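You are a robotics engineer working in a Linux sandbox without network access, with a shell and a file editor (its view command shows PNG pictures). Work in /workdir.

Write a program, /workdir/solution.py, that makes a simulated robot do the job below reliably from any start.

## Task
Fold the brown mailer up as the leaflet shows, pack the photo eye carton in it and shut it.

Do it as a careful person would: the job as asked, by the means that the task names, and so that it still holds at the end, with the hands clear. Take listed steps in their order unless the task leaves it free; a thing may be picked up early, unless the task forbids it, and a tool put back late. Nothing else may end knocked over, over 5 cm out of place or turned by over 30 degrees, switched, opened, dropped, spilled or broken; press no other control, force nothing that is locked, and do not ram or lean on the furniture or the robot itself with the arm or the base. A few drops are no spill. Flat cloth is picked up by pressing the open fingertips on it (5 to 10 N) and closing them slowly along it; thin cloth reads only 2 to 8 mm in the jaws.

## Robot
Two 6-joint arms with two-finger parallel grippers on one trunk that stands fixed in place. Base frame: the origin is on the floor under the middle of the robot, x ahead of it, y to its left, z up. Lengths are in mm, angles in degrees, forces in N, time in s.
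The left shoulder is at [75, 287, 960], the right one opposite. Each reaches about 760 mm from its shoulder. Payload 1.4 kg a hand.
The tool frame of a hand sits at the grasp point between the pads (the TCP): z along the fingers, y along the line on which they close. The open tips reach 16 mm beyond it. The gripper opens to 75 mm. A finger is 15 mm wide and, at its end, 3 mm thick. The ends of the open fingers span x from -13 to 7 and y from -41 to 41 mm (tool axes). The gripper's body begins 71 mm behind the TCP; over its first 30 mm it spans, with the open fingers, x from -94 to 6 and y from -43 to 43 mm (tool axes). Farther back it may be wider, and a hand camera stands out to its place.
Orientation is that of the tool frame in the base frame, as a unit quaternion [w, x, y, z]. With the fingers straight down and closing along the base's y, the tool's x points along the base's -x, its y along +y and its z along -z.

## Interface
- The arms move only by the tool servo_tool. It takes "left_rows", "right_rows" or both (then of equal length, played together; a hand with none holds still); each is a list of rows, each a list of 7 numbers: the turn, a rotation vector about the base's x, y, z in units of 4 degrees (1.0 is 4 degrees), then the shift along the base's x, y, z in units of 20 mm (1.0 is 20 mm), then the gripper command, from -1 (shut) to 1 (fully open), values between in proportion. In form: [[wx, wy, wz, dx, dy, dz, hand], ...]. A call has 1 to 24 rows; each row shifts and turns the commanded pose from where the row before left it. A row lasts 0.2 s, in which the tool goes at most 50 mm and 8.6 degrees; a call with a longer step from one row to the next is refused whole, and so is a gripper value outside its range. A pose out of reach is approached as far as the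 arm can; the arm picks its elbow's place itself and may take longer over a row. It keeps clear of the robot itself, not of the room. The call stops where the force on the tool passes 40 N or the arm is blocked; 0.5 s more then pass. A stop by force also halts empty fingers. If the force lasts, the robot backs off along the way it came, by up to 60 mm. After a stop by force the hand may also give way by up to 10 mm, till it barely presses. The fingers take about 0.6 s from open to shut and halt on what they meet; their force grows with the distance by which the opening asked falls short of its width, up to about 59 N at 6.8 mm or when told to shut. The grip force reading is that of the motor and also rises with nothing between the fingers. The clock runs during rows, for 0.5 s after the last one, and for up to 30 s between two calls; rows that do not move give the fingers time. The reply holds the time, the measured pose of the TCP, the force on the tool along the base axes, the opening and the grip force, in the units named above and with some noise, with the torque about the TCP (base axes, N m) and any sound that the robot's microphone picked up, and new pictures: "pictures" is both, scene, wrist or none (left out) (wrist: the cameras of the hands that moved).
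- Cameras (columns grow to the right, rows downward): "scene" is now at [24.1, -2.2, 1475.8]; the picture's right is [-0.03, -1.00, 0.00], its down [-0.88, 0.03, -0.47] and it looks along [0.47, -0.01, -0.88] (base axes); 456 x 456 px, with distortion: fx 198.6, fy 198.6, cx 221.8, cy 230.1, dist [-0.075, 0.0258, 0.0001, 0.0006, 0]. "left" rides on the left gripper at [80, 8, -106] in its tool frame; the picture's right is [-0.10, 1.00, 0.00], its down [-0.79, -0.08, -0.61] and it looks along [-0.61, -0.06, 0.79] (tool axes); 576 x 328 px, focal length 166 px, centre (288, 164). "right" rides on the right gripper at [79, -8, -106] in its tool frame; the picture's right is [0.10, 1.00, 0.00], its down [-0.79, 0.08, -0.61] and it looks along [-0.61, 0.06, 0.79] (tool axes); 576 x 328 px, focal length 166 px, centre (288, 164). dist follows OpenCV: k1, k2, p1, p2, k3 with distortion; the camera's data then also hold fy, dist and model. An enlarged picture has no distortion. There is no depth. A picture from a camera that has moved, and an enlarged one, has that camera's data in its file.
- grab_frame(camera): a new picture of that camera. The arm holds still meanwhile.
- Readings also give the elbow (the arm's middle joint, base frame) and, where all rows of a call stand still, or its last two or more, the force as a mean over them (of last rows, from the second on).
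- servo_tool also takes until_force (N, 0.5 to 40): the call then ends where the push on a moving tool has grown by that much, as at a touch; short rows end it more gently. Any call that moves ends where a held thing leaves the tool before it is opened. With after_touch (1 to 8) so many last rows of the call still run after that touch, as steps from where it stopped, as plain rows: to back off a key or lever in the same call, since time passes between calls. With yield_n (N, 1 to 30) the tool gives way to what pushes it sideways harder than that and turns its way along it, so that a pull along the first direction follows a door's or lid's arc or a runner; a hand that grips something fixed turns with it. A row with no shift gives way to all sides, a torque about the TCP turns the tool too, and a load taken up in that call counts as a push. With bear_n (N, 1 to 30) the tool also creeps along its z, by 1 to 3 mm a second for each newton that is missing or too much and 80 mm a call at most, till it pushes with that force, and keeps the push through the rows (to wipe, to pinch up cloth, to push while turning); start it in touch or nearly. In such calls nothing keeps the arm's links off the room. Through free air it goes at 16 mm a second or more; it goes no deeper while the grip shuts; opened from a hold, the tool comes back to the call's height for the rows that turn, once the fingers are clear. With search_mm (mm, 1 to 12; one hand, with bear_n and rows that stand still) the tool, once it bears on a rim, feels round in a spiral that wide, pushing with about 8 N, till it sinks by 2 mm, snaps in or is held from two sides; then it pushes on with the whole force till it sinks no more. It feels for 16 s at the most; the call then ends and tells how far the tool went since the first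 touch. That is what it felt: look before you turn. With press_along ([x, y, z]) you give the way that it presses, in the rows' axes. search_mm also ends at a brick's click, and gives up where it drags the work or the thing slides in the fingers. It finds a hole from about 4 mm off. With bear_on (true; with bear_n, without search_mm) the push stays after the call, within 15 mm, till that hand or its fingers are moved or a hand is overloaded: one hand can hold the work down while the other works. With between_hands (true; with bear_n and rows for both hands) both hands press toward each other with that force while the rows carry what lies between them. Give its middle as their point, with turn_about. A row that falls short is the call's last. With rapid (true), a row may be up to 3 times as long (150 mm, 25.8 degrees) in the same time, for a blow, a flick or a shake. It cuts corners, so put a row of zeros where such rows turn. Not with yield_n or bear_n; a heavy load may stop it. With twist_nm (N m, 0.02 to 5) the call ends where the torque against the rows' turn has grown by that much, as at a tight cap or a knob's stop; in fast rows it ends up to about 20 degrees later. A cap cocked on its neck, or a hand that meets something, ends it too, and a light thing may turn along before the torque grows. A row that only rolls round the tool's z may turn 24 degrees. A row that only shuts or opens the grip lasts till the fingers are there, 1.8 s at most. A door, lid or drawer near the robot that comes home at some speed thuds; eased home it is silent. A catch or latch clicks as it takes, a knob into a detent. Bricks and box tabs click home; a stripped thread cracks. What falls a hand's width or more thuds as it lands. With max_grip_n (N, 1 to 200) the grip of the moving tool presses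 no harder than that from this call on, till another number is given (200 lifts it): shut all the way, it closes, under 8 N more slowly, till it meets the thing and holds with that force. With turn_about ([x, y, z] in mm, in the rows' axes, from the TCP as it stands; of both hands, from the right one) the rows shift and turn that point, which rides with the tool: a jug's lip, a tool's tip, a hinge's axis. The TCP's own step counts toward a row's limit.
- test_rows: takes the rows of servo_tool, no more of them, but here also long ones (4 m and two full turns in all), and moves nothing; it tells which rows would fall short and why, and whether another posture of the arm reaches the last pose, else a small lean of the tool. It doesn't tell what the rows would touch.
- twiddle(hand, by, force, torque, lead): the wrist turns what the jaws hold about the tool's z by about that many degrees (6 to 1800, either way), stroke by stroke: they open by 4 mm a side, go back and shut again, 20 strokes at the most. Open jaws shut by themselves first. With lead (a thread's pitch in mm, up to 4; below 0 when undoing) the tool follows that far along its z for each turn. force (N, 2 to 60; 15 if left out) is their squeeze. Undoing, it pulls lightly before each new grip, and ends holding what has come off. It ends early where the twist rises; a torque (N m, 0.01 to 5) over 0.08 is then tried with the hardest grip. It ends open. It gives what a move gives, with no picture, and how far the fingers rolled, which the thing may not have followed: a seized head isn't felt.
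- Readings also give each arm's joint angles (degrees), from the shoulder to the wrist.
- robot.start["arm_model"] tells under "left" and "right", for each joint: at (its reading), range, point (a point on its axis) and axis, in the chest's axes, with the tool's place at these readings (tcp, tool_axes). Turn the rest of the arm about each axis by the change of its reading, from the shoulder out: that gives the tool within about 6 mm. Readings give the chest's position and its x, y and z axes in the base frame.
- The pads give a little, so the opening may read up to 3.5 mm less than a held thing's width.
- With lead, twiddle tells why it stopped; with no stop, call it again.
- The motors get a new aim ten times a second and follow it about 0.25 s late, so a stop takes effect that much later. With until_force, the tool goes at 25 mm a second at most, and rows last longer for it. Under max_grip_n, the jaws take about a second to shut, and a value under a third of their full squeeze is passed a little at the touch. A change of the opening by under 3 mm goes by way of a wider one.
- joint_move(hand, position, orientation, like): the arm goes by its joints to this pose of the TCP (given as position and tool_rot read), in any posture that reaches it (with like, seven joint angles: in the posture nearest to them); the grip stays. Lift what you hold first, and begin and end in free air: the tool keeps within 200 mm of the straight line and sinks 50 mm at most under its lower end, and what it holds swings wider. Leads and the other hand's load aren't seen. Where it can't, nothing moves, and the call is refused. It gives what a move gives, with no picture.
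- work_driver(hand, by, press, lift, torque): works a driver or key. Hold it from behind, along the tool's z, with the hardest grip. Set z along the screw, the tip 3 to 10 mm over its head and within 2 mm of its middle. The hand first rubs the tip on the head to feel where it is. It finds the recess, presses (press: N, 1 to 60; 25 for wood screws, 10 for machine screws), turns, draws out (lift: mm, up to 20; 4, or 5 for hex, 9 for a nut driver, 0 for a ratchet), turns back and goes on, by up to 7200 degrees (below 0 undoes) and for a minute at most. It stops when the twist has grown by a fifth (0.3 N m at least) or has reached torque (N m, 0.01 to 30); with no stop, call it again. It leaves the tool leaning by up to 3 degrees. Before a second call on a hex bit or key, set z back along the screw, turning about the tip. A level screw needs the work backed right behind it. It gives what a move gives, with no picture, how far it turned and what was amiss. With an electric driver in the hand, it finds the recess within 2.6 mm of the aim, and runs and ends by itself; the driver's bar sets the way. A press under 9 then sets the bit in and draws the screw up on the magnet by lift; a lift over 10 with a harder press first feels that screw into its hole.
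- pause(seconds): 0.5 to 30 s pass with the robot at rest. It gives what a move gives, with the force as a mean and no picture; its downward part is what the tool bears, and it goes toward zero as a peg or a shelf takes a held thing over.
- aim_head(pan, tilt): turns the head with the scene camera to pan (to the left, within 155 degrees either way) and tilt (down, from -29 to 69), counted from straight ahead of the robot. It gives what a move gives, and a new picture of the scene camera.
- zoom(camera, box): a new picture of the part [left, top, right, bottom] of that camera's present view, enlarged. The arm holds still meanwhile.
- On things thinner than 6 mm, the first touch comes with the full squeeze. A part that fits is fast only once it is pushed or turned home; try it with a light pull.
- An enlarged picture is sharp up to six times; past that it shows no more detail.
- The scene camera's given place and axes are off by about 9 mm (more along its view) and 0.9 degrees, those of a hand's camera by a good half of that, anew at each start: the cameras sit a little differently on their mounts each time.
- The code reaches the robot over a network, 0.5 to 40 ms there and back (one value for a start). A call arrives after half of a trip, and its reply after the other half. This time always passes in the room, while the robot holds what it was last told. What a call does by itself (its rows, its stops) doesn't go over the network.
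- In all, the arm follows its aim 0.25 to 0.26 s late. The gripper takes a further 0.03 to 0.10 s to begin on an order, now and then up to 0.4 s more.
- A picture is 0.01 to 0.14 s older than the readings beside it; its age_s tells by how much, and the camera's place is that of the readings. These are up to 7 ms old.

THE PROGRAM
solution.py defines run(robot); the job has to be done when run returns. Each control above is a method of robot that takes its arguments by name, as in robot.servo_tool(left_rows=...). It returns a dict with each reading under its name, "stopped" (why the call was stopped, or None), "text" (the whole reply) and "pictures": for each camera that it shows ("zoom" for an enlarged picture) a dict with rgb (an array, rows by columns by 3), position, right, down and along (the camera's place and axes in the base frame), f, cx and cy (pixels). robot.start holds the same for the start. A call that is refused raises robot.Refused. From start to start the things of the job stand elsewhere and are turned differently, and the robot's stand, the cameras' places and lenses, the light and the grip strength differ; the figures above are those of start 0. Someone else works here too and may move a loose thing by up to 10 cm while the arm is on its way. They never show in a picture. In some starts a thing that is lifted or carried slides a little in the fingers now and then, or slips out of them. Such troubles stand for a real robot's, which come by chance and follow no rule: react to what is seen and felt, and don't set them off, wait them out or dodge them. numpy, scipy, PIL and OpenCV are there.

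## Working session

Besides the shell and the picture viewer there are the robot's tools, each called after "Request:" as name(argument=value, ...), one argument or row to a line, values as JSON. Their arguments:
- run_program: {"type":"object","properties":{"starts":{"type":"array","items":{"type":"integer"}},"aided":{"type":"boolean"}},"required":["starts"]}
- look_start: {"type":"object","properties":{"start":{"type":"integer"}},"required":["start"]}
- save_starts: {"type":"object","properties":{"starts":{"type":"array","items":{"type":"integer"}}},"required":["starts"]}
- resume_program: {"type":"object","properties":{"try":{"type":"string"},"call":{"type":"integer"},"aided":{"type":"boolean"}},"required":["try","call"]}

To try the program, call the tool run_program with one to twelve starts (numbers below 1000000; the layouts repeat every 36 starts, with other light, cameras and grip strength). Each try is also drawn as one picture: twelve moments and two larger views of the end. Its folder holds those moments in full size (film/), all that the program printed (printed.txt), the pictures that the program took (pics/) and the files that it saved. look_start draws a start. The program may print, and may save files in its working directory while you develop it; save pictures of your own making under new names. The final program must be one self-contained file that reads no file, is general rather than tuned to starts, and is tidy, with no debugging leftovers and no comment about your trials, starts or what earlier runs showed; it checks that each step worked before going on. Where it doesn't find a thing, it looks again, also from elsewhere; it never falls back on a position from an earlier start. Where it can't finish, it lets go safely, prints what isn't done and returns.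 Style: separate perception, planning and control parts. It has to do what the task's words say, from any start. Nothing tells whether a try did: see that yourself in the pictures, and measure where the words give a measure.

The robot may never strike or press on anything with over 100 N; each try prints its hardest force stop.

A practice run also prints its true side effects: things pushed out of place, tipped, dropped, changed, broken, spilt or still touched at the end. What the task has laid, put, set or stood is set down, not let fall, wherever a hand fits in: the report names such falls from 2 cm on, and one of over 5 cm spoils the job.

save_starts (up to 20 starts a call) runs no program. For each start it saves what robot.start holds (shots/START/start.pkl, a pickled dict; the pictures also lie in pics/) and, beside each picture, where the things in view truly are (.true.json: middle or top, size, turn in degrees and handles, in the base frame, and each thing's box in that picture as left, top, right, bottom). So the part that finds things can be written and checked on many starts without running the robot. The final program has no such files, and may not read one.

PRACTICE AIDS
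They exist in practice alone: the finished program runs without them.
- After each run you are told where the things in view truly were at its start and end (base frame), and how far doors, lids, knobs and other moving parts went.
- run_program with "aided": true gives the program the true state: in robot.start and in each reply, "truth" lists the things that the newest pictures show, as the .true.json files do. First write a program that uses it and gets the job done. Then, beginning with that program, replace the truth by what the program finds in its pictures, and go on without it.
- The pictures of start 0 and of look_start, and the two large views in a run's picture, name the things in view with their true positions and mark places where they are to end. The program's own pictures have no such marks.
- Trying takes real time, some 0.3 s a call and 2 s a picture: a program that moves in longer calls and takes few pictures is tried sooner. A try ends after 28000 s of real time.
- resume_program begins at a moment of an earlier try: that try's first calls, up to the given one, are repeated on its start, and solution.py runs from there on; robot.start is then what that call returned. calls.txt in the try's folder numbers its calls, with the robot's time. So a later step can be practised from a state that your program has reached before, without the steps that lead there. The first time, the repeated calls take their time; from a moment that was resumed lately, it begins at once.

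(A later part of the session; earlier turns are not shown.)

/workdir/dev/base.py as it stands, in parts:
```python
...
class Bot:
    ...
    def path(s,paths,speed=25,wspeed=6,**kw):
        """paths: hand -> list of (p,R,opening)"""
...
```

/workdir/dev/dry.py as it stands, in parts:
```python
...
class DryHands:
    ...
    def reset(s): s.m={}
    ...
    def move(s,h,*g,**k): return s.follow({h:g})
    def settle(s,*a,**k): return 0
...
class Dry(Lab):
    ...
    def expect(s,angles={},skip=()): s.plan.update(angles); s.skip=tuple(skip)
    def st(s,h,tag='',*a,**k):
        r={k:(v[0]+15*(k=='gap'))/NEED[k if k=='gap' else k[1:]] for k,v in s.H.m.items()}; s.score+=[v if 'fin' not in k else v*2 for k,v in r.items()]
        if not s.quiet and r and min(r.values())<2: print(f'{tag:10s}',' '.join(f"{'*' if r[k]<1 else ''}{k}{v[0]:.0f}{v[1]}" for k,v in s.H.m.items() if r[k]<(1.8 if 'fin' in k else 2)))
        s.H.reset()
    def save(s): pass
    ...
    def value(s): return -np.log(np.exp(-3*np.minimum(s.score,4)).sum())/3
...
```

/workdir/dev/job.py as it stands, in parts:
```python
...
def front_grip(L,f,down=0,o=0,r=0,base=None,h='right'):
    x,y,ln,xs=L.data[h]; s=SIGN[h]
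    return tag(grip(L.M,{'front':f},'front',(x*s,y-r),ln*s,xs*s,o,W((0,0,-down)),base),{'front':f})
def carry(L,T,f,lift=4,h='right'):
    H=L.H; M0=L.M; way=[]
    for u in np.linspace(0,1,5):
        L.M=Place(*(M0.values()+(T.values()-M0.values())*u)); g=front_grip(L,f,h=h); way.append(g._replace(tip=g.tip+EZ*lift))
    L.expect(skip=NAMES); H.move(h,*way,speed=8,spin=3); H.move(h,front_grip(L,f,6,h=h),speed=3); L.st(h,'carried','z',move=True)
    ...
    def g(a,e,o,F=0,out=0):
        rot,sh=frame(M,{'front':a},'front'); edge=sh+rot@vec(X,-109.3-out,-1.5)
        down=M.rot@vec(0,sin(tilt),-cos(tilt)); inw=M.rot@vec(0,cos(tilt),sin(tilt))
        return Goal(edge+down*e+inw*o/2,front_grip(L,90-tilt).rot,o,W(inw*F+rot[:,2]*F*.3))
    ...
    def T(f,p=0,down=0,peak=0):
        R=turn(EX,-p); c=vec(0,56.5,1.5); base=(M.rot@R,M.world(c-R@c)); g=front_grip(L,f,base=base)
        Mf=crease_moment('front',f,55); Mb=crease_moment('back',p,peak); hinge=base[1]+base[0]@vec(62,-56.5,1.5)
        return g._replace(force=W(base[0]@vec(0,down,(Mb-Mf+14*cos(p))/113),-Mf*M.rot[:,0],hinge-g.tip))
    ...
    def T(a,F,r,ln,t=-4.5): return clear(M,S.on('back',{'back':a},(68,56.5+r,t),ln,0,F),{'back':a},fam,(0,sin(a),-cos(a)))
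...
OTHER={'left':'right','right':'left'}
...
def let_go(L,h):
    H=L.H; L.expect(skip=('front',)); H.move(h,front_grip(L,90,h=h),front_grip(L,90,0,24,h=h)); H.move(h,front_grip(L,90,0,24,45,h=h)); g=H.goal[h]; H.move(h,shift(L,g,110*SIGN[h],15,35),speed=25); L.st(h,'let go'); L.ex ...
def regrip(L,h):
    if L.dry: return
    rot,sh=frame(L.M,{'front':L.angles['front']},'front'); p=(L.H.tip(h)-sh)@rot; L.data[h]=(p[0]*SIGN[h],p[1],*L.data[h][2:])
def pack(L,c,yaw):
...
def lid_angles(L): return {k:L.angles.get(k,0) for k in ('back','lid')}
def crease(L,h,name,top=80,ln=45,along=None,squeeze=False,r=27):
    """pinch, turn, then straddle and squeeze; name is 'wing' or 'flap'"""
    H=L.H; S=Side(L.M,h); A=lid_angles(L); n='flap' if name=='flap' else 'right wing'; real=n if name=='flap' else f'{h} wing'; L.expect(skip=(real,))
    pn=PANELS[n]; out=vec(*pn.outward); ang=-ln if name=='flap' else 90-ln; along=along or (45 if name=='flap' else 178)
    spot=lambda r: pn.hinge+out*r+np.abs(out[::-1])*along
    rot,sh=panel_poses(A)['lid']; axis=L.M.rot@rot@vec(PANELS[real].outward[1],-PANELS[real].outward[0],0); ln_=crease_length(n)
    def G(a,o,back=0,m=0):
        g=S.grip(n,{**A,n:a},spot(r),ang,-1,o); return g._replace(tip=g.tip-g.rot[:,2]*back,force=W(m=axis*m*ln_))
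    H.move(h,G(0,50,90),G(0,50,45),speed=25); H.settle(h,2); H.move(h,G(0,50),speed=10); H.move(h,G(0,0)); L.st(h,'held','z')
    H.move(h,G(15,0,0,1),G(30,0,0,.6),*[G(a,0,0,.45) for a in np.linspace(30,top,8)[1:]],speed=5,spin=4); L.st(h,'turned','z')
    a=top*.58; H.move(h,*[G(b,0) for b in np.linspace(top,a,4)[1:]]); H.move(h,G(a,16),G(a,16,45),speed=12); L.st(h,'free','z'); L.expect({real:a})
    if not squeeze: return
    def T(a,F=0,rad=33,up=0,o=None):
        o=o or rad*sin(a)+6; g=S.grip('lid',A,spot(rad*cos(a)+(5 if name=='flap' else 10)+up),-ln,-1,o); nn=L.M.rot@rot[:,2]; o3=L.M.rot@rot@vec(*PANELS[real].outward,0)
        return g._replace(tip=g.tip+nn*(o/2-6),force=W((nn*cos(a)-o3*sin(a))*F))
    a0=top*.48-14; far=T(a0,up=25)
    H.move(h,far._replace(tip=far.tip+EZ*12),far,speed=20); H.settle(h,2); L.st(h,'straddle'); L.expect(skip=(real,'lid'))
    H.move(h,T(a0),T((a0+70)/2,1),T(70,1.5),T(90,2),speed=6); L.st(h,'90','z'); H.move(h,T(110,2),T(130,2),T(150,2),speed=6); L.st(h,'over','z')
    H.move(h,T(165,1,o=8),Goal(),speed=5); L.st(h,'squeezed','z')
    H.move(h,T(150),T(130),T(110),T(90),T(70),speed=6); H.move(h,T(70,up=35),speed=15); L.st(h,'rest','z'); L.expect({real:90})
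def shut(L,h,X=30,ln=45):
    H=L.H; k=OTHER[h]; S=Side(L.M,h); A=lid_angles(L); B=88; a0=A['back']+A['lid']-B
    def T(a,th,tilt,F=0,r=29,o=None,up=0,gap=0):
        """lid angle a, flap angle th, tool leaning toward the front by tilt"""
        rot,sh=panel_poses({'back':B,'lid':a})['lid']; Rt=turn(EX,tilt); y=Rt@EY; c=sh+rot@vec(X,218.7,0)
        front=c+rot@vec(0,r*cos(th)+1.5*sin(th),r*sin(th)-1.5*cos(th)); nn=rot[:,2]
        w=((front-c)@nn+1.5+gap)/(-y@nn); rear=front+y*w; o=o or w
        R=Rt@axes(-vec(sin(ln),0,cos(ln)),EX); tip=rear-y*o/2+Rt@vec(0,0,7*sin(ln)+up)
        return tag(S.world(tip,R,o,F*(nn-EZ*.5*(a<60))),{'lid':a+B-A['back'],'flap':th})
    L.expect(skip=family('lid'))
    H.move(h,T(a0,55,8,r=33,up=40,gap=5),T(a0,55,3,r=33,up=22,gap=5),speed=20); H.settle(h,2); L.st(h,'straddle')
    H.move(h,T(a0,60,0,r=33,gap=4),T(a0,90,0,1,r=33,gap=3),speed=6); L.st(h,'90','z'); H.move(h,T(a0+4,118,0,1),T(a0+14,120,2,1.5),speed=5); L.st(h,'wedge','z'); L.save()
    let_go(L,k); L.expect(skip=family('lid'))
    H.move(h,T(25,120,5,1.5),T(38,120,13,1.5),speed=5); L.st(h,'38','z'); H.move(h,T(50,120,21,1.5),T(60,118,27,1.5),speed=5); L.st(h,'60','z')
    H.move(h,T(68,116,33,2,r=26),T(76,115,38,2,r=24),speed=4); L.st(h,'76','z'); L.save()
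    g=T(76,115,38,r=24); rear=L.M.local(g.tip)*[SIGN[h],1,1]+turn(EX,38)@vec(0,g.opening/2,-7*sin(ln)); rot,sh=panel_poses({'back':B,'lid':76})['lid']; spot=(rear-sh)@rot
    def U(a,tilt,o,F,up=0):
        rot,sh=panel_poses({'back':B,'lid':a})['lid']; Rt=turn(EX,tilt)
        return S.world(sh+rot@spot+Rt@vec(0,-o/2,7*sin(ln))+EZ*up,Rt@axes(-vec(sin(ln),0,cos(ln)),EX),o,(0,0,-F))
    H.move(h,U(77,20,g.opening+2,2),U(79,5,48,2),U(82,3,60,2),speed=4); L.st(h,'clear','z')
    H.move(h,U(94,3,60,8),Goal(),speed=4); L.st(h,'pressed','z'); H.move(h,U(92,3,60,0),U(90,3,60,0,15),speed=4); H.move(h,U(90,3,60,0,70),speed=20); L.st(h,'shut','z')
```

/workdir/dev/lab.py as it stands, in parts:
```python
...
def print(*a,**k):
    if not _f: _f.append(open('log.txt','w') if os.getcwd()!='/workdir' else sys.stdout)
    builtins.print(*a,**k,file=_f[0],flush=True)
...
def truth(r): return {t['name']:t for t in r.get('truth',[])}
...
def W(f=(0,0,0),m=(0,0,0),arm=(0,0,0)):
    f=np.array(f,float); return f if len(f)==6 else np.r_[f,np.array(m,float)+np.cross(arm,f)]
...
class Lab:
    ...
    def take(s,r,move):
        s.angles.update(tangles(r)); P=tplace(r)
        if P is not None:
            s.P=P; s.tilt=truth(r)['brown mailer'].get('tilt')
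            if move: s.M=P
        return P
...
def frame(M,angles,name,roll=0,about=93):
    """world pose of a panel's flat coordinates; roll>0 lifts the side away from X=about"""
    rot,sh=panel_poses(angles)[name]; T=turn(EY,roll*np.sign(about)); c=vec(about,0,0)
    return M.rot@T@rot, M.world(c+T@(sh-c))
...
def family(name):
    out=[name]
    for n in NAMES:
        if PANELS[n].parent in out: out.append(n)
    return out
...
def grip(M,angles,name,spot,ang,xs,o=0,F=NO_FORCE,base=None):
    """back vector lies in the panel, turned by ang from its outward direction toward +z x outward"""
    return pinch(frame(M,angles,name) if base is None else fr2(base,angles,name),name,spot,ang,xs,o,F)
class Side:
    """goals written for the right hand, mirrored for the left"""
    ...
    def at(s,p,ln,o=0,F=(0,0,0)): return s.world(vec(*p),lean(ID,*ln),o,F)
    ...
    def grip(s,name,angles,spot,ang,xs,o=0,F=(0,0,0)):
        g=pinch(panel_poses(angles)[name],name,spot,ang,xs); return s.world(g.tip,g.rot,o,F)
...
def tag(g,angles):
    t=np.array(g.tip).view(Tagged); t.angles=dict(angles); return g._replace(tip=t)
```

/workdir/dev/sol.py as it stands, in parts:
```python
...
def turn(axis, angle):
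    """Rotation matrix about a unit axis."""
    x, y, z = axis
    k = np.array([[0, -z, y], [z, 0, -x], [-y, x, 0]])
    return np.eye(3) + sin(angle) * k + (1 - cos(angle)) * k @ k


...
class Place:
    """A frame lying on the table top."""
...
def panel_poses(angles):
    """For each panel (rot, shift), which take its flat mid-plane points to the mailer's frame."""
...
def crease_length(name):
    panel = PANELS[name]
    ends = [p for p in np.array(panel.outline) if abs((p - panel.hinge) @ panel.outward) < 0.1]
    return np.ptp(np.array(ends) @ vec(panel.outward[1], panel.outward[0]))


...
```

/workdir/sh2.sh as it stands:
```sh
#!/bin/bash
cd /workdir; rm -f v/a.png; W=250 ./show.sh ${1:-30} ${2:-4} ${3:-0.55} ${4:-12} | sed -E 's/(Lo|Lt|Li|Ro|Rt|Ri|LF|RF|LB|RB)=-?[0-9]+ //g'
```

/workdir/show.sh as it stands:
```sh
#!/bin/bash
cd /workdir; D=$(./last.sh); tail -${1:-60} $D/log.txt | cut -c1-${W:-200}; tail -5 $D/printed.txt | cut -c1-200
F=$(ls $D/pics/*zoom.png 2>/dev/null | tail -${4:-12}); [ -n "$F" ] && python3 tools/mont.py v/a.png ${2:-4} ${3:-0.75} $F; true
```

```bash
cd /workdir && python3 - <<'E'
s=open('dev/job.py').read()
new='''def flap(L,h,X=38,ln=45,tool=68,back=-52,fore=12):
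    H=L.H; S=Side(L.M,h); A=lid_angles(L); L.expect(skip=('flap',)); a0=A['back']+A['lid']-90; axis=L.M.rot[:,0]
    def G(a,t,o=0,out=0,m=0,F=0):
        An={'back':A['back'],'lid':a+90-A['back'],'flap':t-a}; g=S.grip('flap',An,(X,218.7+27),-ln,-1,o,(0,-F*cos(a),-F*sin(a)))
        return tag(g._replace(tip=g.tip-g.rot[:,2]*out,force=g.force+W(m=axis*m*154)),An)
    H.move(h,G(a0,a0,50,90),G(a0,a0,50,45),speed=25); H.settle(h,2); H.move(h,G(a0,a0,50),speed=10); H.move(h,G(a0,a0)); L.st(h,'held','z')
    H.move(h,G(a0,a0+15,m=1),*[G(a0,t,m=.5) for t in np.linspace(a0+30,tool,4)],speed=5,spin=4); L.st(h,'turned','z')
    H.move(h,G(a0-14,tool,m=.5,F=-2),*[G(a,tool,m=.6,F=-1.5) for a in np.linspace(-28,back,3)],speed=6); L.st(h,'back','z')
    H.move(h,*[G(a,tool,m=.3) for a in np.linspace(back,fore,6)[1:]],speed=8); L.st(h,'fore','z')
    H.move(h,G(3,62)); H.move(h,G(3,62,20),G(3,62,20,45),speed=12); L.st(h,'free','z')
'''
s=s.replace("def shut(L,h,",new+"def shut(L,h,")
s=s.replace("H.move(h,T(a0,55,8,r=33,up=40,gap=5),T(a0,55,3,r=33,up=22,gap=5),speed=20); H.settle(h,2); L.st(h,'straddle')\n    H.move(h,T(a0,60,0,r=33,gap=4),T(a0,90,0,1,r=33,gap=3),speed=6)",
 "f0=L.angles.get('flap',58); H.move(h,T(a0,f0,8,r=35,up=35,gap=3),T(a0,f0,3,r=35,up=15,gap=3),speed=20); H.settle(h,2); L.st(h,'straddle')\n    H.move(h,T(a0,f0,0,r=35,gap=3),T(a0,90,0,1,r=35*sin(f0),gap=3),speed=6)")
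open('dev/job.py','w').write(s)
E
cat > /tmp/t.py <<'E'
import sys; sys.path.insert(0,'/workdir/dev')
from dry import *
from job import *
A={'back':85,'front':90,'left wing':88,'right wing':54}; A.update({f'{h} {n}':90 for h in HANDS for n in ('outer','top','inner','front ear','back ear')})
for h,p,x in (('right',(390,100,-92),48),):
    print('==',h,p); k=OTHER[h]
    L=Dry(*p,153,A,step=20); L.data[k]=(x,-82,36,1); L.H.move(k,front_grip(L,90,h=k)); L.H.move(h,Side(L.M,h).at((105,16,160),(30,-20,0),16)); L.H.reset()
    flap(L,h); print('shut'); L.plan['lid']=-5; shut(L,h)
E
python3 /tmp/t.py
cat > solution.py <<'E'
import sys; sys.path.insert(0,'/workdir/dev')
from job import *
def run(robot):
    L=Lab(robot,'083',375); H=L.H; h='right'
    flap(L,h); L.save()
    if L.angles['flap']>48: shut(L,h)
E
```

```text
== right (390, 100, -92)
held       rlim22j4
back       rcard15Rw
fore       rst35
shut
let go     llim18j6
76         rst27
```

Request:
resume_program(
  try="runs/083_start14",
  call=375,
  aided=true,
)

```text
start 14: the program ran to its end; ended at 559 s after 43 calls; force stops 0; side effects: mailer flap is still touched; picture: runs/085_start14/film.png
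truly, at the start (base frame, mm): brown mailer middle [382.0, 86.0, 731.0], turned -81.0 degrees; photo eye carton middle [549.0, -175.0, 743.0], turned 117.0 degrees; brown mailer inside top [386.0, 86.0, 733.0], turned -81.0 degrees; brown mailer left front ear middle [283.0, 185.0, 731.0], turned to -0.0 degrees (shut 90.0, open 0.0); brown mailer front wall middle [301.0, 72.0, 731.0], turned to 0.0 degrees (shut 90.0, open 0.0); brown mailer left outer wall middle [363.0, 204.0, 731.0], turned to -0.0 degrees (shut 90.0, open 0.0); brown mailer left wall top middle [358.0, 233.0, 731.0], turned to 0.0 degrees (shut 90.0, open 0.0); brown mailer left inner wall middle [353.0, 262.0, 731.0], turned to 0.0 degrees (shut 90.0, open 0.0); brown mailer left back ear middle [444.0, 212.0, 731.0], turned to 0.0 degrees (shut 90.0, open 0.0); brown mailer back wall middle [465.0, 99.0, 731.0], turned to -0.0 degrees (shut 90.0, open 0.0); brown mailer right front ear middle [321.0, -41.0, 731.0], turned to -0.0 degrees (shut 90.0, open 0.0); brown mailer right outer wall middle [402.0, -33.0, 731.0], turned to -0.0 degrees (shut 90.0, open 0.0); brown mailer left lid wing middle [529.0, 212.0, 731.0], turned to 0.0 degrees (shut 90.0, open 0.0); brown mailer right wall top middle [407.0, -62.0, 731.0], turned to 0.0 degrees (shut 90.0, open 0.0); brown mailer right back ear middle [482.0, -14.0, 731.0], turned to 0.0 degrees (shut 90.0, open 0.0); brown mailer lid middle [545.0, 112.0, 731.0], turned to -0.0 degrees (shut 90.0, open 0.0)
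truly, at the end (base frame, mm): brown mailer middle [398.0, 128.0, 732.0], turned -96.0 degrees; photo eye carton middle [394.0, 114.0, 746.0], turned -94.0 degrees; brown mailer inside top [402.0, 127.0, 733.0], turned -96.0 degrees; brown mailer tuck flap middle [345.0, 133.0, 849.0], turned to 45.5 degrees (shut 90.0, open 0.0); brown mailer right lid wing middle [400.0, 26.0, 820.0], turned to -5.1 degrees (shut 90.0, open 0.0); brown mailer left lid wing middle [406.0, 210.0, 804.0], turned to 88.0 degrees (shut 90.0, open 0.0); brown mailer left wall top middle [407.0, 218.0, 785.0], turned to 84.3 degrees (shut 90.0, open 0.0); brown mailer right wall top middle [389.0, 38.0, 784.0], turned to 95.1 degrees (shut 90.0, open 0.0); brown mailer lid middle [411.0, 127.0, 818.0], turned to 51.5 degrees (shut 90.0, open 0.0); brown mailer left front ear middle [376.0, 221.0, 757.0], turned to 89.5 degrees (shut 90.0, open 0.0); brown mailer left outer wall middle [408.0, 221.0, 758.0], turned to 89.5 degrees (shut 90.0, open 0.0); brown mailer left inner wall middle [407.0, 214.0, 759.0], turned to 94.9 degrees (shut 90.0, open 0.0); brown mailer front wall middle [342.0, 134.0, 758.0], turned to 90.5 degrees (shut 90.0, open 0.0); brown mailer right inner wall middle [389.0, 41.0, 758.0], turned to 85.3 degrees (shut 90.0, open 0.0); brown mailer right outer wall middle [389.0, 35.0, 758.0], turned to 89.5 degrees (shut 90.0, open 0.0); brown mailer right back ear middle [420.0, 35.0, 756.0], turned to 89.5 degrees (shut 90.0, open 0.0)
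truly, parts that move: brown mailer left front ear turns from 90 (shut) to 0 (open) degrees: -0 at the start, -0 to 89.5 on the way, 89.5 at the end; brown mailer front wall turns from 90 (shut) to 0 (open) degrees: 0 at the start, 0 to 90.5 on the way, 90.5 at the end; brown mailer left outer wall turns from 90 (shut) to 0 (open) degrees: -0 at the start, -0 to 89.5 on the way, 89.5 at the end; brown mailer left wall top turns from 90 (shut) to 0 (open) degrees: 0 at the start, 0 to 84.3 on the way, 84.3 at the end; brown mailer left inner wall turns from 90 (shut) to 0 (open) degrees: 0 at the start, 0 to 94.9 on the way, 94.9 at the end; brown mailer left back ear turns from 90 (shut) to 0 (open) degrees: 0 at the start, 0 to 89.7 on the way, 89.5 at the end; brown mailer back wall turns from 90 (shut) to 0 (open) degrees: -0 at the start, -0 to 90.6 on the way, 90.6 at the end; brown mailer right front ear turns from 90 (shut) to 0 (open) degrees: -0 at the start, -0 to 89.5 on the way, 89.5 at the end
```

```bash
cd /workdir && ./sh2.sh 40 4 0.55 8
```

```text
#383 held r [ 40.   74.5 184.6] e [ 2.   1.1 -5.4] 1d o2 gap102 F [-1.  3.  1.] B=86 Lw=88 Rw=54 F=90 lid=-3 flap=2 | dM [ 0.7 -2.6] 0.1 t0
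#385 turned r [ 39.   46.4 171.9] e [ 1.   0.5 -1.2] 1d o2 gap49 F [ 0. -0.  3.] B=86 Lw=88 Rw=54 F=90 flap=72 | dM [ 0.3 -2.5] 0.2 t0
#387 back r [ 37.2 120.9 137.3] e [-0.8 -0.8  5.6] 1d o2 gap38 F [ 2. -6.  5.] B=83 Lw=88 Rw=54 F=90 lid=-39 flap=116 | dM [ 0.  -1.2] 1.0 t0
#389 fore r [ 39.3  15.7 170.7] e [ 1.3  2.9 -0.6] 0d o2 gap48 F [-4.  4. -0.] B=86 Lw=88 Rw=54 F=90 lid=14 flap=58 | dM [-0.3 -4. ] 0.1 t0
#392 free r [ 73.6   4.9 185. ] e [ 3.7  2.  -6. ] 1d o20 gap89 F [-2.  3. -3.] B=86 Lw=88 Rw=54 F=90 lid=3 flap=59 | dM [-0.3 -4. ] 0.1 t0
== saved 392
#397 straddle r [ 30.4  48.2 203. ] e [ 0.4  1.2 -1.2] 1d o34 gap89 F [ 3. -3. -2.] 
#399 90 r [ 33.   49.6 172.5] e [3.  2.2 1.9] 1d o34 gap83 F [0. 1. 4.] B=86 Lw=88 Rw=54 F=90 lid=12 flap=60 | dM [-0.3 -4.4] 0.3 t0
#401 wedge r [ 27.9  31.1 163. ] e [-2.1  6.  15.4] 2d o27 gap66 F [-1.  6.  5.] B=87 Lw=88 Rw=52 F=90 lid=23 flap=59 | dM [-0.4 -4.5] 0.2 t0
== saved 401
#404 let go l [-162.7  -36.6  102.3] e [-5.3  4.9 -1.6] 2d o24 gap135 F [ 1. -4.  0.] 
#406 38 r [ 14.8   5.  159. ] e [-15.2  10.7  33.9] 6d o30 gap127 F [-0.  3.  9.] B=88 Lw=88 Rw=50 F=90 lid=31 flap=47 | dM [ -4.5 -12.8] -3.0 t0
#408 60 r [ -0.4   0.  160.4] e [-30.4  25.7  65.2] 13d o32 gap117 F [ 4. -2. 13.] B=88 Lw=88 Rw=45 F=90 lid=32 flap=52 | dM [-11.8 -12.2] -2.6 t0
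   #409 ! stopped in row 7 (right hand): the arm was blocked (hand on something outside); the commanded pose is now the measured one stopped in row 7 (right hand): the arm was blocked (hand on something outside); the commanded pose is now the measure
#410 76 r [ -5.6  -5.  164.8] e [0. 0. 0.] 0d o30 gap111 F [0. 0. 1.] B=89 Lw=88 Rw=39 F=90 lid=33 flap=57 | dM [-17.4 -11.2] -2.8 t0
== saved 410
#413 clear r [ 30.5 -52.6  65.5] e [ 0.5  0.9 -8.1] 1d o60 gap140 F [ 2. -2.  3.] B=90 Lw=89 Rw=-23 F=90 lid=84 flap=58 | dM [-17.   11.6] -3.7 t0
#415 pressed r [ 30.4 -53.3  60. ] e [0.4 1.8 3.6] 1d o60 gap140 F [ 5. -4. 14.] B=91 Lw=89 Rw=-25 F=90 lid=87 flap=35 | dM [-16.8  11.6] -3.7 t0
#418 shut r [ 30.  -52.8 125.6] e [-0.   2.1 -6.6] 1d o60 gap138 F [ 0. -0. -3.] B=91 Lw=88 Rw=-5 F=90 lid=52 flap=46 | dM [-17.4  11.8] -4.0 t0
```

```bash
cd /workdir && python3 - <<'E'
s=open('dev/job.py').read()
s=s.replace("    H.move(h,T(150),T(130),T(110),T(90),T(70),speed=6);","    if squeeze=='keep': g=T(165,o=7); H.move(h,T(180,rad=30,o=7)._replace(opening=0,tip=T(180,rad=30,o=7).tip+L.M.rot@rot[:,2]*4.5),Goal()); L.st(h,'kept','z'); L.expect({real:170}); return\n    H.move(h,T(150),T(130),T(110),T(90),T(70),speed=6);")
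i=s.index("def flap(L,h"); j=s.index("def shut(L,h,")
s=s[:i]+'''def take_lid(L,h,X=71,y=136,ln=60):
    H=L.H; S=Side(L.M,h); A=lid_angles(L); L.expect(skip=('lid',f'{h} wing'))
    def G(o,back=0): g=S.grip('lid',A,(X,y),-ln,-1,o); return g._replace(tip=g.tip-g.rot[:,2]*back)
    H.move(h,G(50,110),G(50,75),speed=25); H.settle(h,2); H.move(h,G(50),speed=10); H.move(h,G(0)); L.st(h,'lid held','z',move=True); L.expect(); return G
'''+s[j:]
i=s.index("    L.expect(skip=family('lid'))\n    f0="); j=s.index("    H.move(h,T(68,116,33")
s=s[:i]+'''    L.expect(skip=family('lid')); g0=H.goal[h]; rot,sh=frame(L.M,A,'lid'); c=sh+rot@vec(0,109.4,0); ax=L.M.rot[:,0]
    def K(a,m): R=turn(ax,a-a0); return tag(Goal(c+R@(g0.tip-c),R@g0.rot,0,W(m=ax*m)),{'lid':a+B-A['back']})
    H.move(h,K(10,150),K(20,100),K(35,70),speed=5,spin=3); L.st(h,'35','z'); H.move(h,K(45,80),K(55,80),speed=5,spin=3); L.st(h,'55','z'); L.save()
    H.move(h,T(57,150,50,1,r=30),T(62,130,44,1,r=30),speed=4); L.st(h,'62','z')
'''+s[j:]
s=s.replace("H.move(h,T(68,116,33,2,r=26),T(76,115,38,2,r=24),speed=4)","H.move(h,T(69,122,40,1.5,r=28),T(76,118,38,1.5,r=25),speed=4)").replace("g=T(76,115,38,r=24)","g=T(76,118,38,r=25)")
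s=s.replace("A=lid_angles(L); B=88; a0=","A=lid_angles(L); B=A['back']; a0=").replace("a0=A['back']+A['lid']-B","a0=A['back']+A['lid']-90").replace("{'back':B,'lid':a})['lid']","{'back':B,'lid':a+90-B})['lid']").replace("{'back':B,'lid':76})","{'back':B,'lid':76+90-B})").replace("'lid':a+B-A['back']","'lid':a+90-B")
open('dev/job.py','w').write(s)
E
cat > /tmp/seq.py <<'E'
def seq(L):
    H=L.H; G=take_lid(L,'left'); L.save(); crease(L,'right','wing',95,squeeze=True); L.save(); crease(L,'right','flap',72,along=30,squeeze='keep'); L.save()
    H.move('left',G(30)); H.move('left',G(30,75),speed=15); crease(L,'left','wing',95,squeeze=True); H.move('left',Side(L.M,'left').at((220,-10,130),(35,0,0),30),speed=25); L.save(); shut(L,'right')
E
cat /tmp/seq.py >> dev/job.py
cat > /tmp/t.py <<'E'
import sys; sys.path.insert(0,'/workdir/dev')
from dry import *
from job import *
A={'back':85,'front':90}; A.update({f'{h} {n}':90 for h in HANDS for n in ('outer','top','inner','front ear','back ear')})
for h,p,x in (('right',(390,100,-92),48),):
    print('==',h,p); k=OTHER[h]
    L=Dry(*p,153,A,step=20); L.H.move(k,Side(L.M,k).at((160,-36,100),(36,0,0),24)); L.H.move(h,Side(L.M,h).at((160,-40,117),(15,0,0),62)); L.H.reset()
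    seq(L)
E
python3 /tmp/t.py
cat > solution.py <<'E'
import sys; sys.path.insert(0,'/workdir/dev')
from job import *
def run(robot):
    L=Lab(robot,'078',313); H=L.H; h='right'
    let_go(L,'left'); r=L.rob.grab_frame(camera='scene'); c=truth(r)['photo eye carton']; L.take(r,True); pack(L,c['centre'],c['yaw']); L.st(h,'','z',move=True); L.save()
    seq(L)
E
```

```text
== right (390, 100, -92)
lid held   *llim-1j4 *lleaf-1
held       rlim23j4
straddle   rlim17far
held       *llim-2j4 *lleaf8 lcard9Lw
straddle   llim15j4 lleaf31
90         llim19j4 lleaf38
squeezed   lfin5flap
rest       llim19j6 lleaf39
35         *llim7j6 lleaf41
55         rst21
62         rst21
76         rst30
```

```bash
cd /workdir && sed -i "s/at((220,-10,130),(35,0,0),30)/at((200,0,130),(35,0,-40),30)/" dev/job.py && cat > /tmp/t3.py <<'E'
import sys,time; sys.path.insert(0,'/workdir/dev')
from dry import *
from job import *
A={'back':85,'front':90}; A.update({f'{h} {n}':90 for h in HANDS for n in ('outer','top','inner','front ear','back ear')})
def f(p,d,quiet=True):
    L=Dry(*p,d,A,step=60,full=not quiet,quiet=quiet); seq(L); return L.value()
if __name__=='__main__':
  for d in (153,):
    for yaw in (-100,-90,-80,-70):
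        for y in (60,20,-20): print(yaw,y,' '.join('%5.2f'%f((x,y,yaw),d) for x in (360,385,410,435,460)))
E
time python3 /tmp/t3.py
```

```text
-100 60 -0.52 -0.98 -2.16 -2.41 -2.67
-100 20 -0.14 -0.44 -1.31 -1.99 -2.40
-100 -20 -0.04 -0.11 -0.81 -1.54 -2.29
-90 60  0.11  0.27  0.07 -0.69 -1.85
-90 20  0.14  0.29  0.44 -0.66 -1.37
-90 -20  0.08  0.11  0.22 -1.02 -1.17
-80 60  0.09 -0.86 -1.57 -2.83 -4.12
-80 20 -0.09 -1.24 -1.31 -2.42 -3.71
-80 -20 -0.34 -1.13 -1.73 -2.23 -3.48
-70 60 -1.71 -2.66 -3.92 -5.20 -6.50
-70 20 -1.99 -2.26 -3.43 -4.73 -6.05
-70 -20 -2.27 -2.42 -3.10 -4.41 -5.74
real	0m13.625s
user	0m13.747s
sys	0m0.072s
```

```bash
cd /workdir && cat > /tmp/t4.py <<'E'
import sys; sys.path.insert(0,'/tmp')
from t3 import *
f((395,30,-91),153,False)
E
python3 /tmp/t4.py; cat > solution.py <<'E'
import sys; sys.path.insert(0,'/workdir/dev')
from job import *
def run(robot):
    L=Lab(robot,'078',313); H=L.H; h='right'
    H.move(h,Side(L.M,h).at((230,-30,150),(20,0,-60))); regrip(L,'left'); carry(L,Place(395,30,-91),90,h='left')
    let_go(L,'left'); r=L.rob.grab_frame(camera='scene'); c=truth(r)['photo eye carton']; L.take(r,True); pack(L,c['centre'],c['yaw']); L.st(h,'','z',move=True); L.save()
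    seq(L)
E
```

```text
lid held   llim18j4 lleaf39
held       rlim23j4
held       rlim15j4
held       *llim10j4 lleaf47 lcard9Lw
squeezed   lfin5flap
55         *rst19
62         rst20
76         rst29
```

Request:
resume_program(
  try="runs/078_start14",
  call=313,
  aided=true,
)

```text
start 14: the program ran to its end; ended at 579 s after 128 calls; force stops 0; side effects: mailer flap is still touched; picture: runs/086_start14/film.png
truly, at the start (base frame, mm): brown mailer middle [382.0, 86.0, 731.0], turned -81.0 degrees; photo eye carton middle [549.0, -175.0, 743.0], turned 117.0 degrees; brown mailer inside top [386.0, 86.0, 733.0], turned -81.0 degrees; brown mailer left front ear middle [283.0, 185.0, 731.0], turned to -0.0 degrees (shut 90.0, open 0.0); brown mailer front wall middle [301.0, 72.0, 731.0], turned to 0.0 degrees (shut 90.0, open 0.0); brown mailer left outer wall middle [363.0, 204.0, 731.0], turned to -0.0 degrees (shut 90.0, open 0.0); brown mailer left wall top middle [358.0, 233.0, 731.0], turned to 0.0 degrees (shut 90.0, open 0.0); brown mailer left inner wall middle [353.0, 262.0, 731.0], turned to 0.0 degrees (shut 90.0, open 0.0); brown mailer left back ear middle [444.0, 212.0, 731.0], turned to 0.0 degrees (shut 90.0, open 0.0); brown mailer back wall middle [465.0, 99.0, 731.0], turned to -0.0 degrees (shut 90.0, open 0.0); brown mailer right front ear middle [321.0, -41.0, 731.0], turned to -0.0 degrees (shut 90.0, open 0.0); brown mailer right outer wall middle [402.0, -33.0, 731.0], turned to -0.0 degrees (shut 90.0, open 0.0); brown mailer left lid wing middle [529.0, 212.0, 731.0], turned to 0.0 degrees (shut 90.0, open 0.0); brown mailer right wall top middle [407.0, -62.0, 731.0], turned to 0.0 degrees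 (shut 90.0, open 0.0); brown mailer right back ear middle [482.0, -14.0, 731.0], turned to 0.0 degrees (shut 90.0, open 0.0); brown mailer lid middle [545.0, 112.0, 731.0], turned to -0.0 degrees (shut 90.0, open 0.0)
truly, at the end (base frame, mm): brown mailer middle [359.0, 49.0, 732.0], turned -89.0 degrees; photo eye carton middle [351.0, 30.0, 746.0], turned -87.0 degrees; brown mailer tuck flap middle [300.0, 47.0, 848.0], turned to 27.8 degrees (shut 90.0, open 0.0); brown mailer right lid wing middle [371.0, -52.0, 817.0], turned to -5.5 degrees (shut 90.0, open 0.0); brown mailer lid middle [368.0, 49.0, 815.0], turned to 54.5 degrees (shut 90.0, open 0.0); brown mailer right wall top middle [361.0, -41.0, 784.0], turned to 95.1 degrees (shut 90.0, open 0.0); brown mailer right inner wall middle [361.0, -38.0, 758.0], turned to 85.2 degrees (shut 90.0, open 0.0); brown mailer left lid wing middle [366.0, 150.0, 817.0], turned to -5.4 degrees (shut 90.0, open 0.0); brown mailer right outer wall middle [361.0, -45.0, 758.0], turned to 89.5 degrees (shut 90.0, open 0.0); brown mailer front wall middle [302.0, 47.0, 758.0], turned to 89.8 degrees (shut 90.0, open 0.0); brown mailer back wall middle [414.0, 50.0, 758.0], turned to 91.5 degrees (shut 90.0, open 0.0); brown mailer left wall top middle [356.0, 139.0, 784.0], turned to 95.1 degrees (shut 90.0, open 0.0); brown mailer left outer wall middle [356.0, 142.0, 758.0], turned to 89.5 degrees (shut 90.0, open 0.0); brown mailer left inner wall middle [356.0, 135.0, 758.0], turned to 84.1 degrees (shut 90.0, open 0.0); brown mailer left front ear middle [324.0, 138.0, 757.0], turned to 89.5 degrees (shut 90.0, open 0.0); leaflet middle [595.0, 368.0, 863.0], turned -39.0 degrees
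truly, parts that move: brown mailer left front ear turns from 90 (shut) to 0 (open) degrees: -0 at the start, -0 to 89.5 on the way, 89.5 at the end; brown mailer front wall turns from 90 (shut) to 0 (open) degrees: 0 at the start, 0 to 90.5 on the way, 89.8 at the end; brown mailer left outer wall turns from 90 (shut) to 0 (open) degrees: -0 at the start, -0 to 89.5 on the way, 89.5 at the end; brown mailer left wall top turns from 90 (shut) to 0 (open) degrees: 0 at the start, 0 to 95.4 on the way, 95.1 at the end; brown mailer left inner wall turns from 90 (shut) to 0 (open) degrees: 0 at the start, 0 to 94.9 on the way, 84.1 at the end; brown mailer left back ear turns from 90 (shut) to 0 (open) degrees: 0 at the start, 0 to 89.5 on the way, 89.5 at the end; brown mailer back wall turns from 90 (shut) to 0 (open) degrees: -0 at the start, -0 to 91.5 on the way, 91.5 at the end; brown mailer right front ear turns from 90 (shut) to 0 (open) degrees: -0 at the start, -0 to -0 on the way, -0 at the end
```

```bash
cd /workdir && ./sh2.sh 60 4 0.55 8 | sed -E 's/ gap[0-9]+ F \[[^]]*\]//'
```

```text
#317 carried l [-53.2 -56.6  24.2] e [-3.8 -2.3 -0.2] 1d o2 B=86 F=90 | dM [0. 0.] 0.0 t0
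#320 let go l [-164.7  -37.8  101.2] e [-2.2  3.7 -3.2] 1d o24 
   IK! 1 [228.4 168.2   6. ] [ 3.4 88.7 13.6 88.1 78.6 54.8] -21.0
(0, 15, 0, 0, np.float64(20.841423938707052))
#328 carton r [228.2 167.8   2.3] e [-0.2 -0.4 -3.7] 0d o47 
#335 down r [ 15.4 -14.6   7.6] e [ 7.4 -6.6 -1.9] 2d o47 
#338 packed r [158.7 -38.7 117.2] e [ 0.7 -0.7 -2.3] 1d o62 B=85 F=90 | dM [-1.3 -2.6] -1.6 t0
#339  r [161.  -31.5 117.2] e [ 0.7 -0.7 -2.3] 1d o62 B=85 F=90 | dM [0. 0.] 0.0 t0
== saved 339
#346 lid held l [-73.5  61.2  77.3] e [-1.7  0.9 -3.4] 0d o2 B=85 F=90 lid=-2 | dM [0. 0.] 0.0 t1
== saved 346
#353 held r [109.9  67.  117.4] e [ 0.5 -2.1 -4.9] 0d o2 B=85 F=90 lid=-3 | dM [0.5 1. ] 0.7 t2
#356 turned r [ 76.3  40.4 122.8] e [-3.7 -2.  -2.8] 2d o2 B=85 Rw=94 F=90 lid=-3 | dM [-1.2  3.1] 1.0 t2
#359 free r [114.7  23.2 157.8] e [-1.3 -1.9 -2. ] 0d o16 B=85 Rw=46 F=90 lid=-4 | dM [-1.  3.] 0.5 t2
#364 straddle r [144.4  65.1 125.4] e [-1.1  1.6  2.4] 1d o24 
#366 90 r [ 87.8  56.  120.8] e [-4.6  0.2 -3.2] 0d o39 B=85 Rw=85 F=90 lid=-3 | dM [-2.7  5.1] 0.3 t3
#368 over r [ 77.1  72.4 114. ] e [13.3  8.5 -8.9] 3d o23 B=85 Rw=96 F=90 lid=-2 | dM [-8.9  8.7] 1.5 t2
#370 squeezed r [ 77.4  75.7 112.3] e [16.9  4.6 -9.7] 3d o8 B=85 Rw=82 F=90 lid=-2 | dM [-10.9   8.8] 1.5 t2
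#373 rest r [139.3  56.8 120.6] e [ 0.6  0.1 -3.2] 1d o37 B=85 Rw=50 F=90 lid=-2 | dM [-7.5  6.2] 0.6 t2
== saved 373
#380 held r [ 28.6  76.9 187. ] e [-1.4 -0.3 -2.6] 0d o2 B=85 Rw=50 F=90 lid=-2 | dM [-6.5  6.3] 0.6 t2
#382 turned r [ 32.5  53.5 176.2] e [2.5 4.  2.1] 1d o2 B=85 Rw=50 F=90 flap=70 | dM [-4.1  5.4] -0.6 t2
#385 free r [ 62.4  42.2 208.8] e [ 0.5  1.8 -2.2] 0d o16 B=85 Rw=50 F=90 lid=-2 flap=33 | dM [-4.5  8.4] -0.2 t3
#387 straddle r [ 31.5  78.4 223.3] e [ 1.5 -0.1 -0.2] 1d o17 
#389 90 r [ 28.6  76.6 182.3] e [-1.4 15.4 13. ] 4d o38 B=85 Lw=2 Rw=50 F=90 flap=56 | dM [-9.2  2.7] -1.0 t2
#391 over r [ 26.3  88.8 149.3] e [-3.7 22.9  9.3] 6d o22 B=85 Lw=2 Rw=50 F=90 flap=33 | dM [-9.1  1.3] -1.2 t2
#393 squeezed r [ 29.1  85.8 140.6] e [-0.9 13.1  4.8] 3d o9 B=85 Lw=2 Rw=50 F=90 flap=33 | dM [-8.1  1. ] -1.0 t2
#395 kept r [ 31.3  81.2 139.3] e [ 1.3 12.2  1.2] 2d o0 B=85 Lw=2 Rw=50 F=90 flap=33 | dM [-8.1  1.4] -0.8 t2
== saved 395
#405 held l [-109.3   65.9  121.7] e [ 0.1 -1.  -0.8] 0d o2 B=85 Rw=50 F=90 flap=33 | dM [-5.9 -1.1] -1.0 t0
#408 turned l [-80.7  41.3 123.5] e [-0.6  1.1 -1.5] 0d o2 B=85 Lw=94 Rw=50 F=90 flap=19 | dM [-0.2 -3.6] -0.3 t0
#411 free l [-117.    22.8  160.1] e [-0.9  1.   1.5] 0d o16 B=85 Lw=46 Rw=50 F=90 flap=27 | dM [-4.8 -4.3] 0.0 t0
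#415 straddle l [-146.2   62.3  123.3] e [-0.7  1.   0.3] 0d o24 
#417 90 l [-89.1  50.6 123.3] e [ 3.3 -2.9 -0.5] 1d o39 B=85 Lw=48 Rw=50 F=90 flap=27 | dM [ 13.6 -18.3] 3.7 t0
#419 over l [-61.   72.  125.4] e [ 2.8 10.3  2.4] 3d o22 B=85 Lw=46 Rw=50 F=90 flap=27 | dM [ 17.3 -19.5] 3.7 t0
#421 squeezed l [-60.9  74.9 123.2] e [-0.4  6.   0.8] 2d o7 B=85 Lw=46 Rw=50 F=90 flap=27 | dM [ 17.3 -19.5] 3.7 t0
#424 rest l [-141.    54.7  120.2] e [-2.3  0.1 -3.4] 1d o37 B=85 Lw=46 Rw=50 F=90 flap=27 | dM [ 16.1 -23.4] 6.1 t0
== saved 425
#427 35 r [ 23.8  29.7 150. ] e [-6.2 14.3 24.7] 5d o0 B=89 Lw=46 Rw=50 F=90 lid=15 flap=51 | dM [  5.2 -32.8] 3.7 t0
#429 55 r [ 17.1  17.1 157.2] e [-12.9  23.3  51.6] 11d o0 B=90 Lw=46 Rw=48 F=90 lid=25 flap=71 | dM [ -4.  -29.7] 3.6 t0
== saved 429
#431 62 r [ 11.3  10.4 160.6] e [-18.7  35.2  71.8] 15d o26 B=90 Lw=42 Rw=45 F=90 lid=32 flap=64 | dM [-11.9 -29.1] 3.7 t0
#433 76 r [  1.4  11.7 158.3] e [-28.6  43.3  88.9] 19d o29 B=90 Lw=38 Rw=41 F=90 lid=32 flap=64 | dM [-22.8 -26.7] 4.3 t0
== saved 433
   #434 ! stopped in row 8 (right hand): the arm was blocked (hand on something outside); the commanded pose is now the measured one stopped in row 8 (right hand): the arm was blocked (hand on something outside); the commanded pose is now the measure
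#435 clear r [ -7.2  13.3 138.7] e [0. 0. 0.] 0d o60 B=91 Lw=24 Rw=26 F=90 lid=36 flap=36 | dM [-27.2 -26.1] 5.3 t1
#438 pressed r [ 22.4 -45.9  63.8] e [-7.6  3.4 10.3] 2d o60 B=92 Lw=-25 Rw=-25 F=90 lid=87 flap=25 | dM [-12.7 -35.3] 4.5 t0
#441 shut r [ 29.  -49.6 125.4] e [-1.  -0.2 -3.7] 0d o60 B=92 Lw=-5 Rw=-6 F=90 lid=54 flap=28 | dM [-12.7 -35.3] 4.5 t0
```

```bash
cd /workdir && python3 - <<'E'
s=open('dev/job.py').read()
i=s.index("    if not squeeze: return"); j=s.index("def take_lid(L,h")
s=s[:i]+'''    if squeeze: crush(L,h,name,top*.49,ln,along,squeeze)
def crush(L,h,name,rest,ln=45,along=30,mode=True):
    H=L.H; S=Side(L.M,h); A=lid_angles(L); n='flap' if name=='flap' else 'right wing'; real=n if name=='flap' else f'{h} wing'
    pn=PANELS[n]; out=vec(*pn.outward); spot=lambda r: pn.hinge+out*r+np.abs(out[::-1])*along; rot,sh=panel_poses(A)['lid']
    nn=L.M.rot@rot[:,2]; o3=L.M.rot@rot@vec(*PANELS[real].outward,0); k=crease_length(n)/154
    def T(a,F=0,rad=35,up=0,gap=16,n=None):
        o=(n or rad*sin(a))+gap; g=S.grip('lid',A,spot(rad*cos(a)+(5 if name=='flap' else 10)+up),-ln,-1,o)
        return g._replace(tip=g.tip+nn*(o/2-gap),force=W((nn*cos(a)-o3*sin(a))*F*k))
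    a0=rest-10; far=T(a0,up=22)
    H.move(h,far._replace(tip=far.tip+EZ*12),far,speed=20); H.settle(h,2); L.st(h,'straddle'); L.expect(skip=(real,'lid'))
    H.move(h,T(a0),T((a0+90)/2,1.5,33),T(90,2.5,32),speed=6); L.st(h,'90','z'); H.move(h,T(115,3,33,gap=14),T(135,3,36,gap=9),speed=6); L.st(h,'over','z')
    H.move(h,T(150,1,36,gap=4),T(180,0,30,gap=1.5,n=6)._replace(opening=0 if mode=='keep' else 7),Goal(),speed=4); L.st(h,'squeezed','z')
    if mode=='keep': L.expect({real:170}); return
    H.move(h,T(150,gap=6),T(130,gap=10),T(110),T(90),T(70),speed=6); H.move(h,T(70,up=35),speed=15); L.st(h,'rest','z'); L.expect({real:90})
def flap(L,h,X=38,ln=45,tool=68,back=-52,fore=10):
    H=L.H; S=Side(L.M,h); A=lid_angles(L); L.expect(skip=('flap',)); a0=A['back']+A['lid']-90; axis=L.M.rot[:,0]
    def G(a,t,o=0,out=0,m=0,F=0):
        An={'back':A['back'],'lid':a+90-A['back'],'flap':t-a}; g=S.grip('flap',An,(X,218.7+27),-ln,-1,o,(0,-F*cos(a),-F*sin(a)))
        return tag(g._replace(tip=g.tip-g.rot[:,2]*out,force=g.force+W(m=axis*m*154)),An)
    H.move(h,G(a0,a0,50,90),G(a0,a0,50,45),speed=25); H.settle(h,2); H.move(h,G(a0,a0,50),speed=10); H.move(h,G(a0,a0)); L.st(h,'held','z')
    H.move(h,G(a0,a0+15,m=1),*[G(a0,t,m=.5) for t in np.linspace(a0+30,tool,4)],speed=5,spin=4); L.st(h,'turned','z')
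    H.move(h,G(a0-14,tool,m=.5,F=-2),*[G(a,tool,m=.6,F=-1.5) for a in np.linspace(-28,back,3)],speed=6); L.st(h,'back','z')
    H.move(h,*[G(a,tool,m=.3) for a in np.linspace(back,fore,6)[1:]],speed=8); L.st(h,'fore','z')
    H.move(h,G(0,60)); H.move(h,G(0,60,20),G(0,60,20,45),speed=12); L.st(h,'free','z')
'''+s[j:]
open('dev/job.py','w').write(s)
E
cat > solution.py <<'E'
import sys; sys.path.insert(0,'/workdir/dev')
from job import *
def run(robot):
    L=Lab(robot,'083',375); H=L.H; h='right'
    L.st(h,'','z',move=True); crush(L,h,'wing',54,along=178); L.save(); flap(L,h); L.st(h,'','z',move=True); L.save(); crush(L,h,'flap',L.angles['flap'],mode='keep'); L.save()
    if L.angles['flap']>140: let_go(L,'left'); L.st(h,'','z',move=True); shut(L,h)
E
```

```text
(no output)
```

Request:
resume_program(
  try="runs/083_start14",
  call=375,
  aided=true,
)

```text
start 14: the program ran to its end; ended at 549 s after 39 calls; force stops 0; side effects: mailer front is still touched; mailer lid is still touched; picture: runs/087_start14/film.png
truly, at the start (base frame, mm): brown mailer middle [382.0, 86.0, 731.0], turned -81.0 degrees; photo eye carton middle [549.0, -175.0, 743.0], turned 117.0 degrees; brown mailer inside top [386.0, 86.0, 733.0], turned -81.0 degrees; brown mailer left front ear middle [283.0, 185.0, 731.0], turned to -0.0 degrees (shut 90.0, open 0.0); brown mailer front wall middle [301.0, 72.0, 731.0], turned to 0.0 degrees (shut 90.0, open 0.0); brown mailer left outer wall middle [363.0, 204.0, 731.0], turned to -0.0 degrees (shut 90.0, open 0.0); brown mailer left wall top middle [358.0, 233.0, 731.0], turned to 0.0 degrees (shut 90.0, open 0.0); brown mailer left inner wall middle [353.0, 262.0, 731.0], turned to 0.0 degrees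 (shut 90.0, open 0.0); brown mailer left back ear middle [444.0, 212.0, 731.0], turned to 0.0 degrees (shut 90.0, open 0.0); brown mailer back wall middle [465.0, 99.0, 731.0], turned to -0.0 degrees (shut 90.0, open 0.0); brown mailer right front ear middle [321.0, -41.0, 731.0], turned to -0.0 degrees (shut 90.0, open 0.0); brown mailer right outer wall middle [402.0, -33.0, 731.0], turned to -0.0 degrees (shut 90.0, open 0.0); brown mailer left lid wing middle [529.0, 212.0, 731.0], turned to 0.0 degrees (shut 90.0, open 0.0); brown mailer right wall top middle [407.0, -62.0, 731.0], turned to 0.0 degrees (shut 90.0, open 0.0); brown mailer right back ear middle [482.0, -14.0, 731.0], turned to 0.0 degrees (shut 90.0, open 0.0); brown mailer lid middle [545.0, 112.0, 731.0], turned to -0.0 degrees (shut 90.0, open 0.0)
truly, at the end (base frame, mm): brown mailer middle [380.0, 113.0, 732.0], turned -92.0 degrees; photo eye carton middle [373.0, 98.0, 746.0], turned -92.0 degrees; brown mailer inside top [384.0, 113.0, 733.0], turned -92.0 degrees; brown mailer front wall middle [324.0, 115.0, 758.0], turned to 90.5 degrees (shut 90.0, open 0.0); brown mailer lid middle [437.0, 111.0, 839.0], turned to 4.9 degrees (shut 90.0, open 0.0); brown mailer tuck flap middle [416.0, 111.0, 906.0], turned to 58.2 degrees (shut 90.0, open 0.0); brown mailer left inner wall middle [383.0, 199.0, 759.0], turned to 94.9 degrees (shut 90.0, open 0.0); brown mailer right lid wing middle [416.0, 25.0, 840.0], turned to 78.0 degrees (shut 90.0, open 0.0); brown mailer left wall top middle [383.0, 203.0, 785.0], turned to 84.3 degrees (shut 90.0, open 0.0); brown mailer left outer wall middle [383.0, 206.0, 758.0], turned to 89.5 degrees (shut 90.0, open 0.0); brown mailer left lid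 wing middle [421.0, 194.0, 840.0], turned to 87.7 degrees (shut 90.0, open 0.0); brown mailer right wall top middle [377.0, 23.0, 785.0], turned to 80.0 degrees (shut 90.0, open 0.0); brown mailer back wall middle [438.0, 111.0, 758.0], turned to 87.2 degrees (shut 90.0, open 0.0); brown mailer right back ear middle [410.0, 21.0, 758.0], turned to 89.5 degrees (shut 90.0, open 0.0); brown mailer right inner wall middle [377.0, 26.0, 760.0], turned to 99.1 degrees (shut 90.0, open 0.0); brown mailer right outer wall middle [377.0, 19.0, 758.0], turned to 89.5 degrees (shut 90.0, open 0.0)
truly, parts that move: brown mailer left front ear turns from 90 (shut) to 0 (open) degrees: -0 at the start, -0 to -0 on the way, -0 at the end; brown mailer front wall turns from 90 (shut) to 0 (open) degrees: 0 at the start, 0 to 90.5 on the way, 90.5 at the end; brown mailer left outer wall turns from 90 (shut) to 0 (open) degrees: -0 at the start, -0 to 89.5 on the way, 89.5 at the end; brown mailer left wall top turns from 90 (shut) to 0 (open) degrees: 0 at the start, 0 to 84.3 on the way, 84.3 at the end; brown mailer left inner wall turns from 90 (shut) to 0 (open) degrees: 0 at the start, 0 to 94.9 on the way, 94.9 at the end; brown mailer left back ear turns from 90 (shut) to 0 (open) degrees: 0 at the start, 0 to 89.7 on the way, 89.5 at the end; brown mailer back wall turns from 90 (shut) to 0 (open) degrees: -0 at the start, -0 to 87.2 on the way, 87.2 at the end; brown mailer right front ear turns from 90 (shut) to 0 (open) degrees: -0 at the start, -0 to 89.5 on the way, 89.5 at the end
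```

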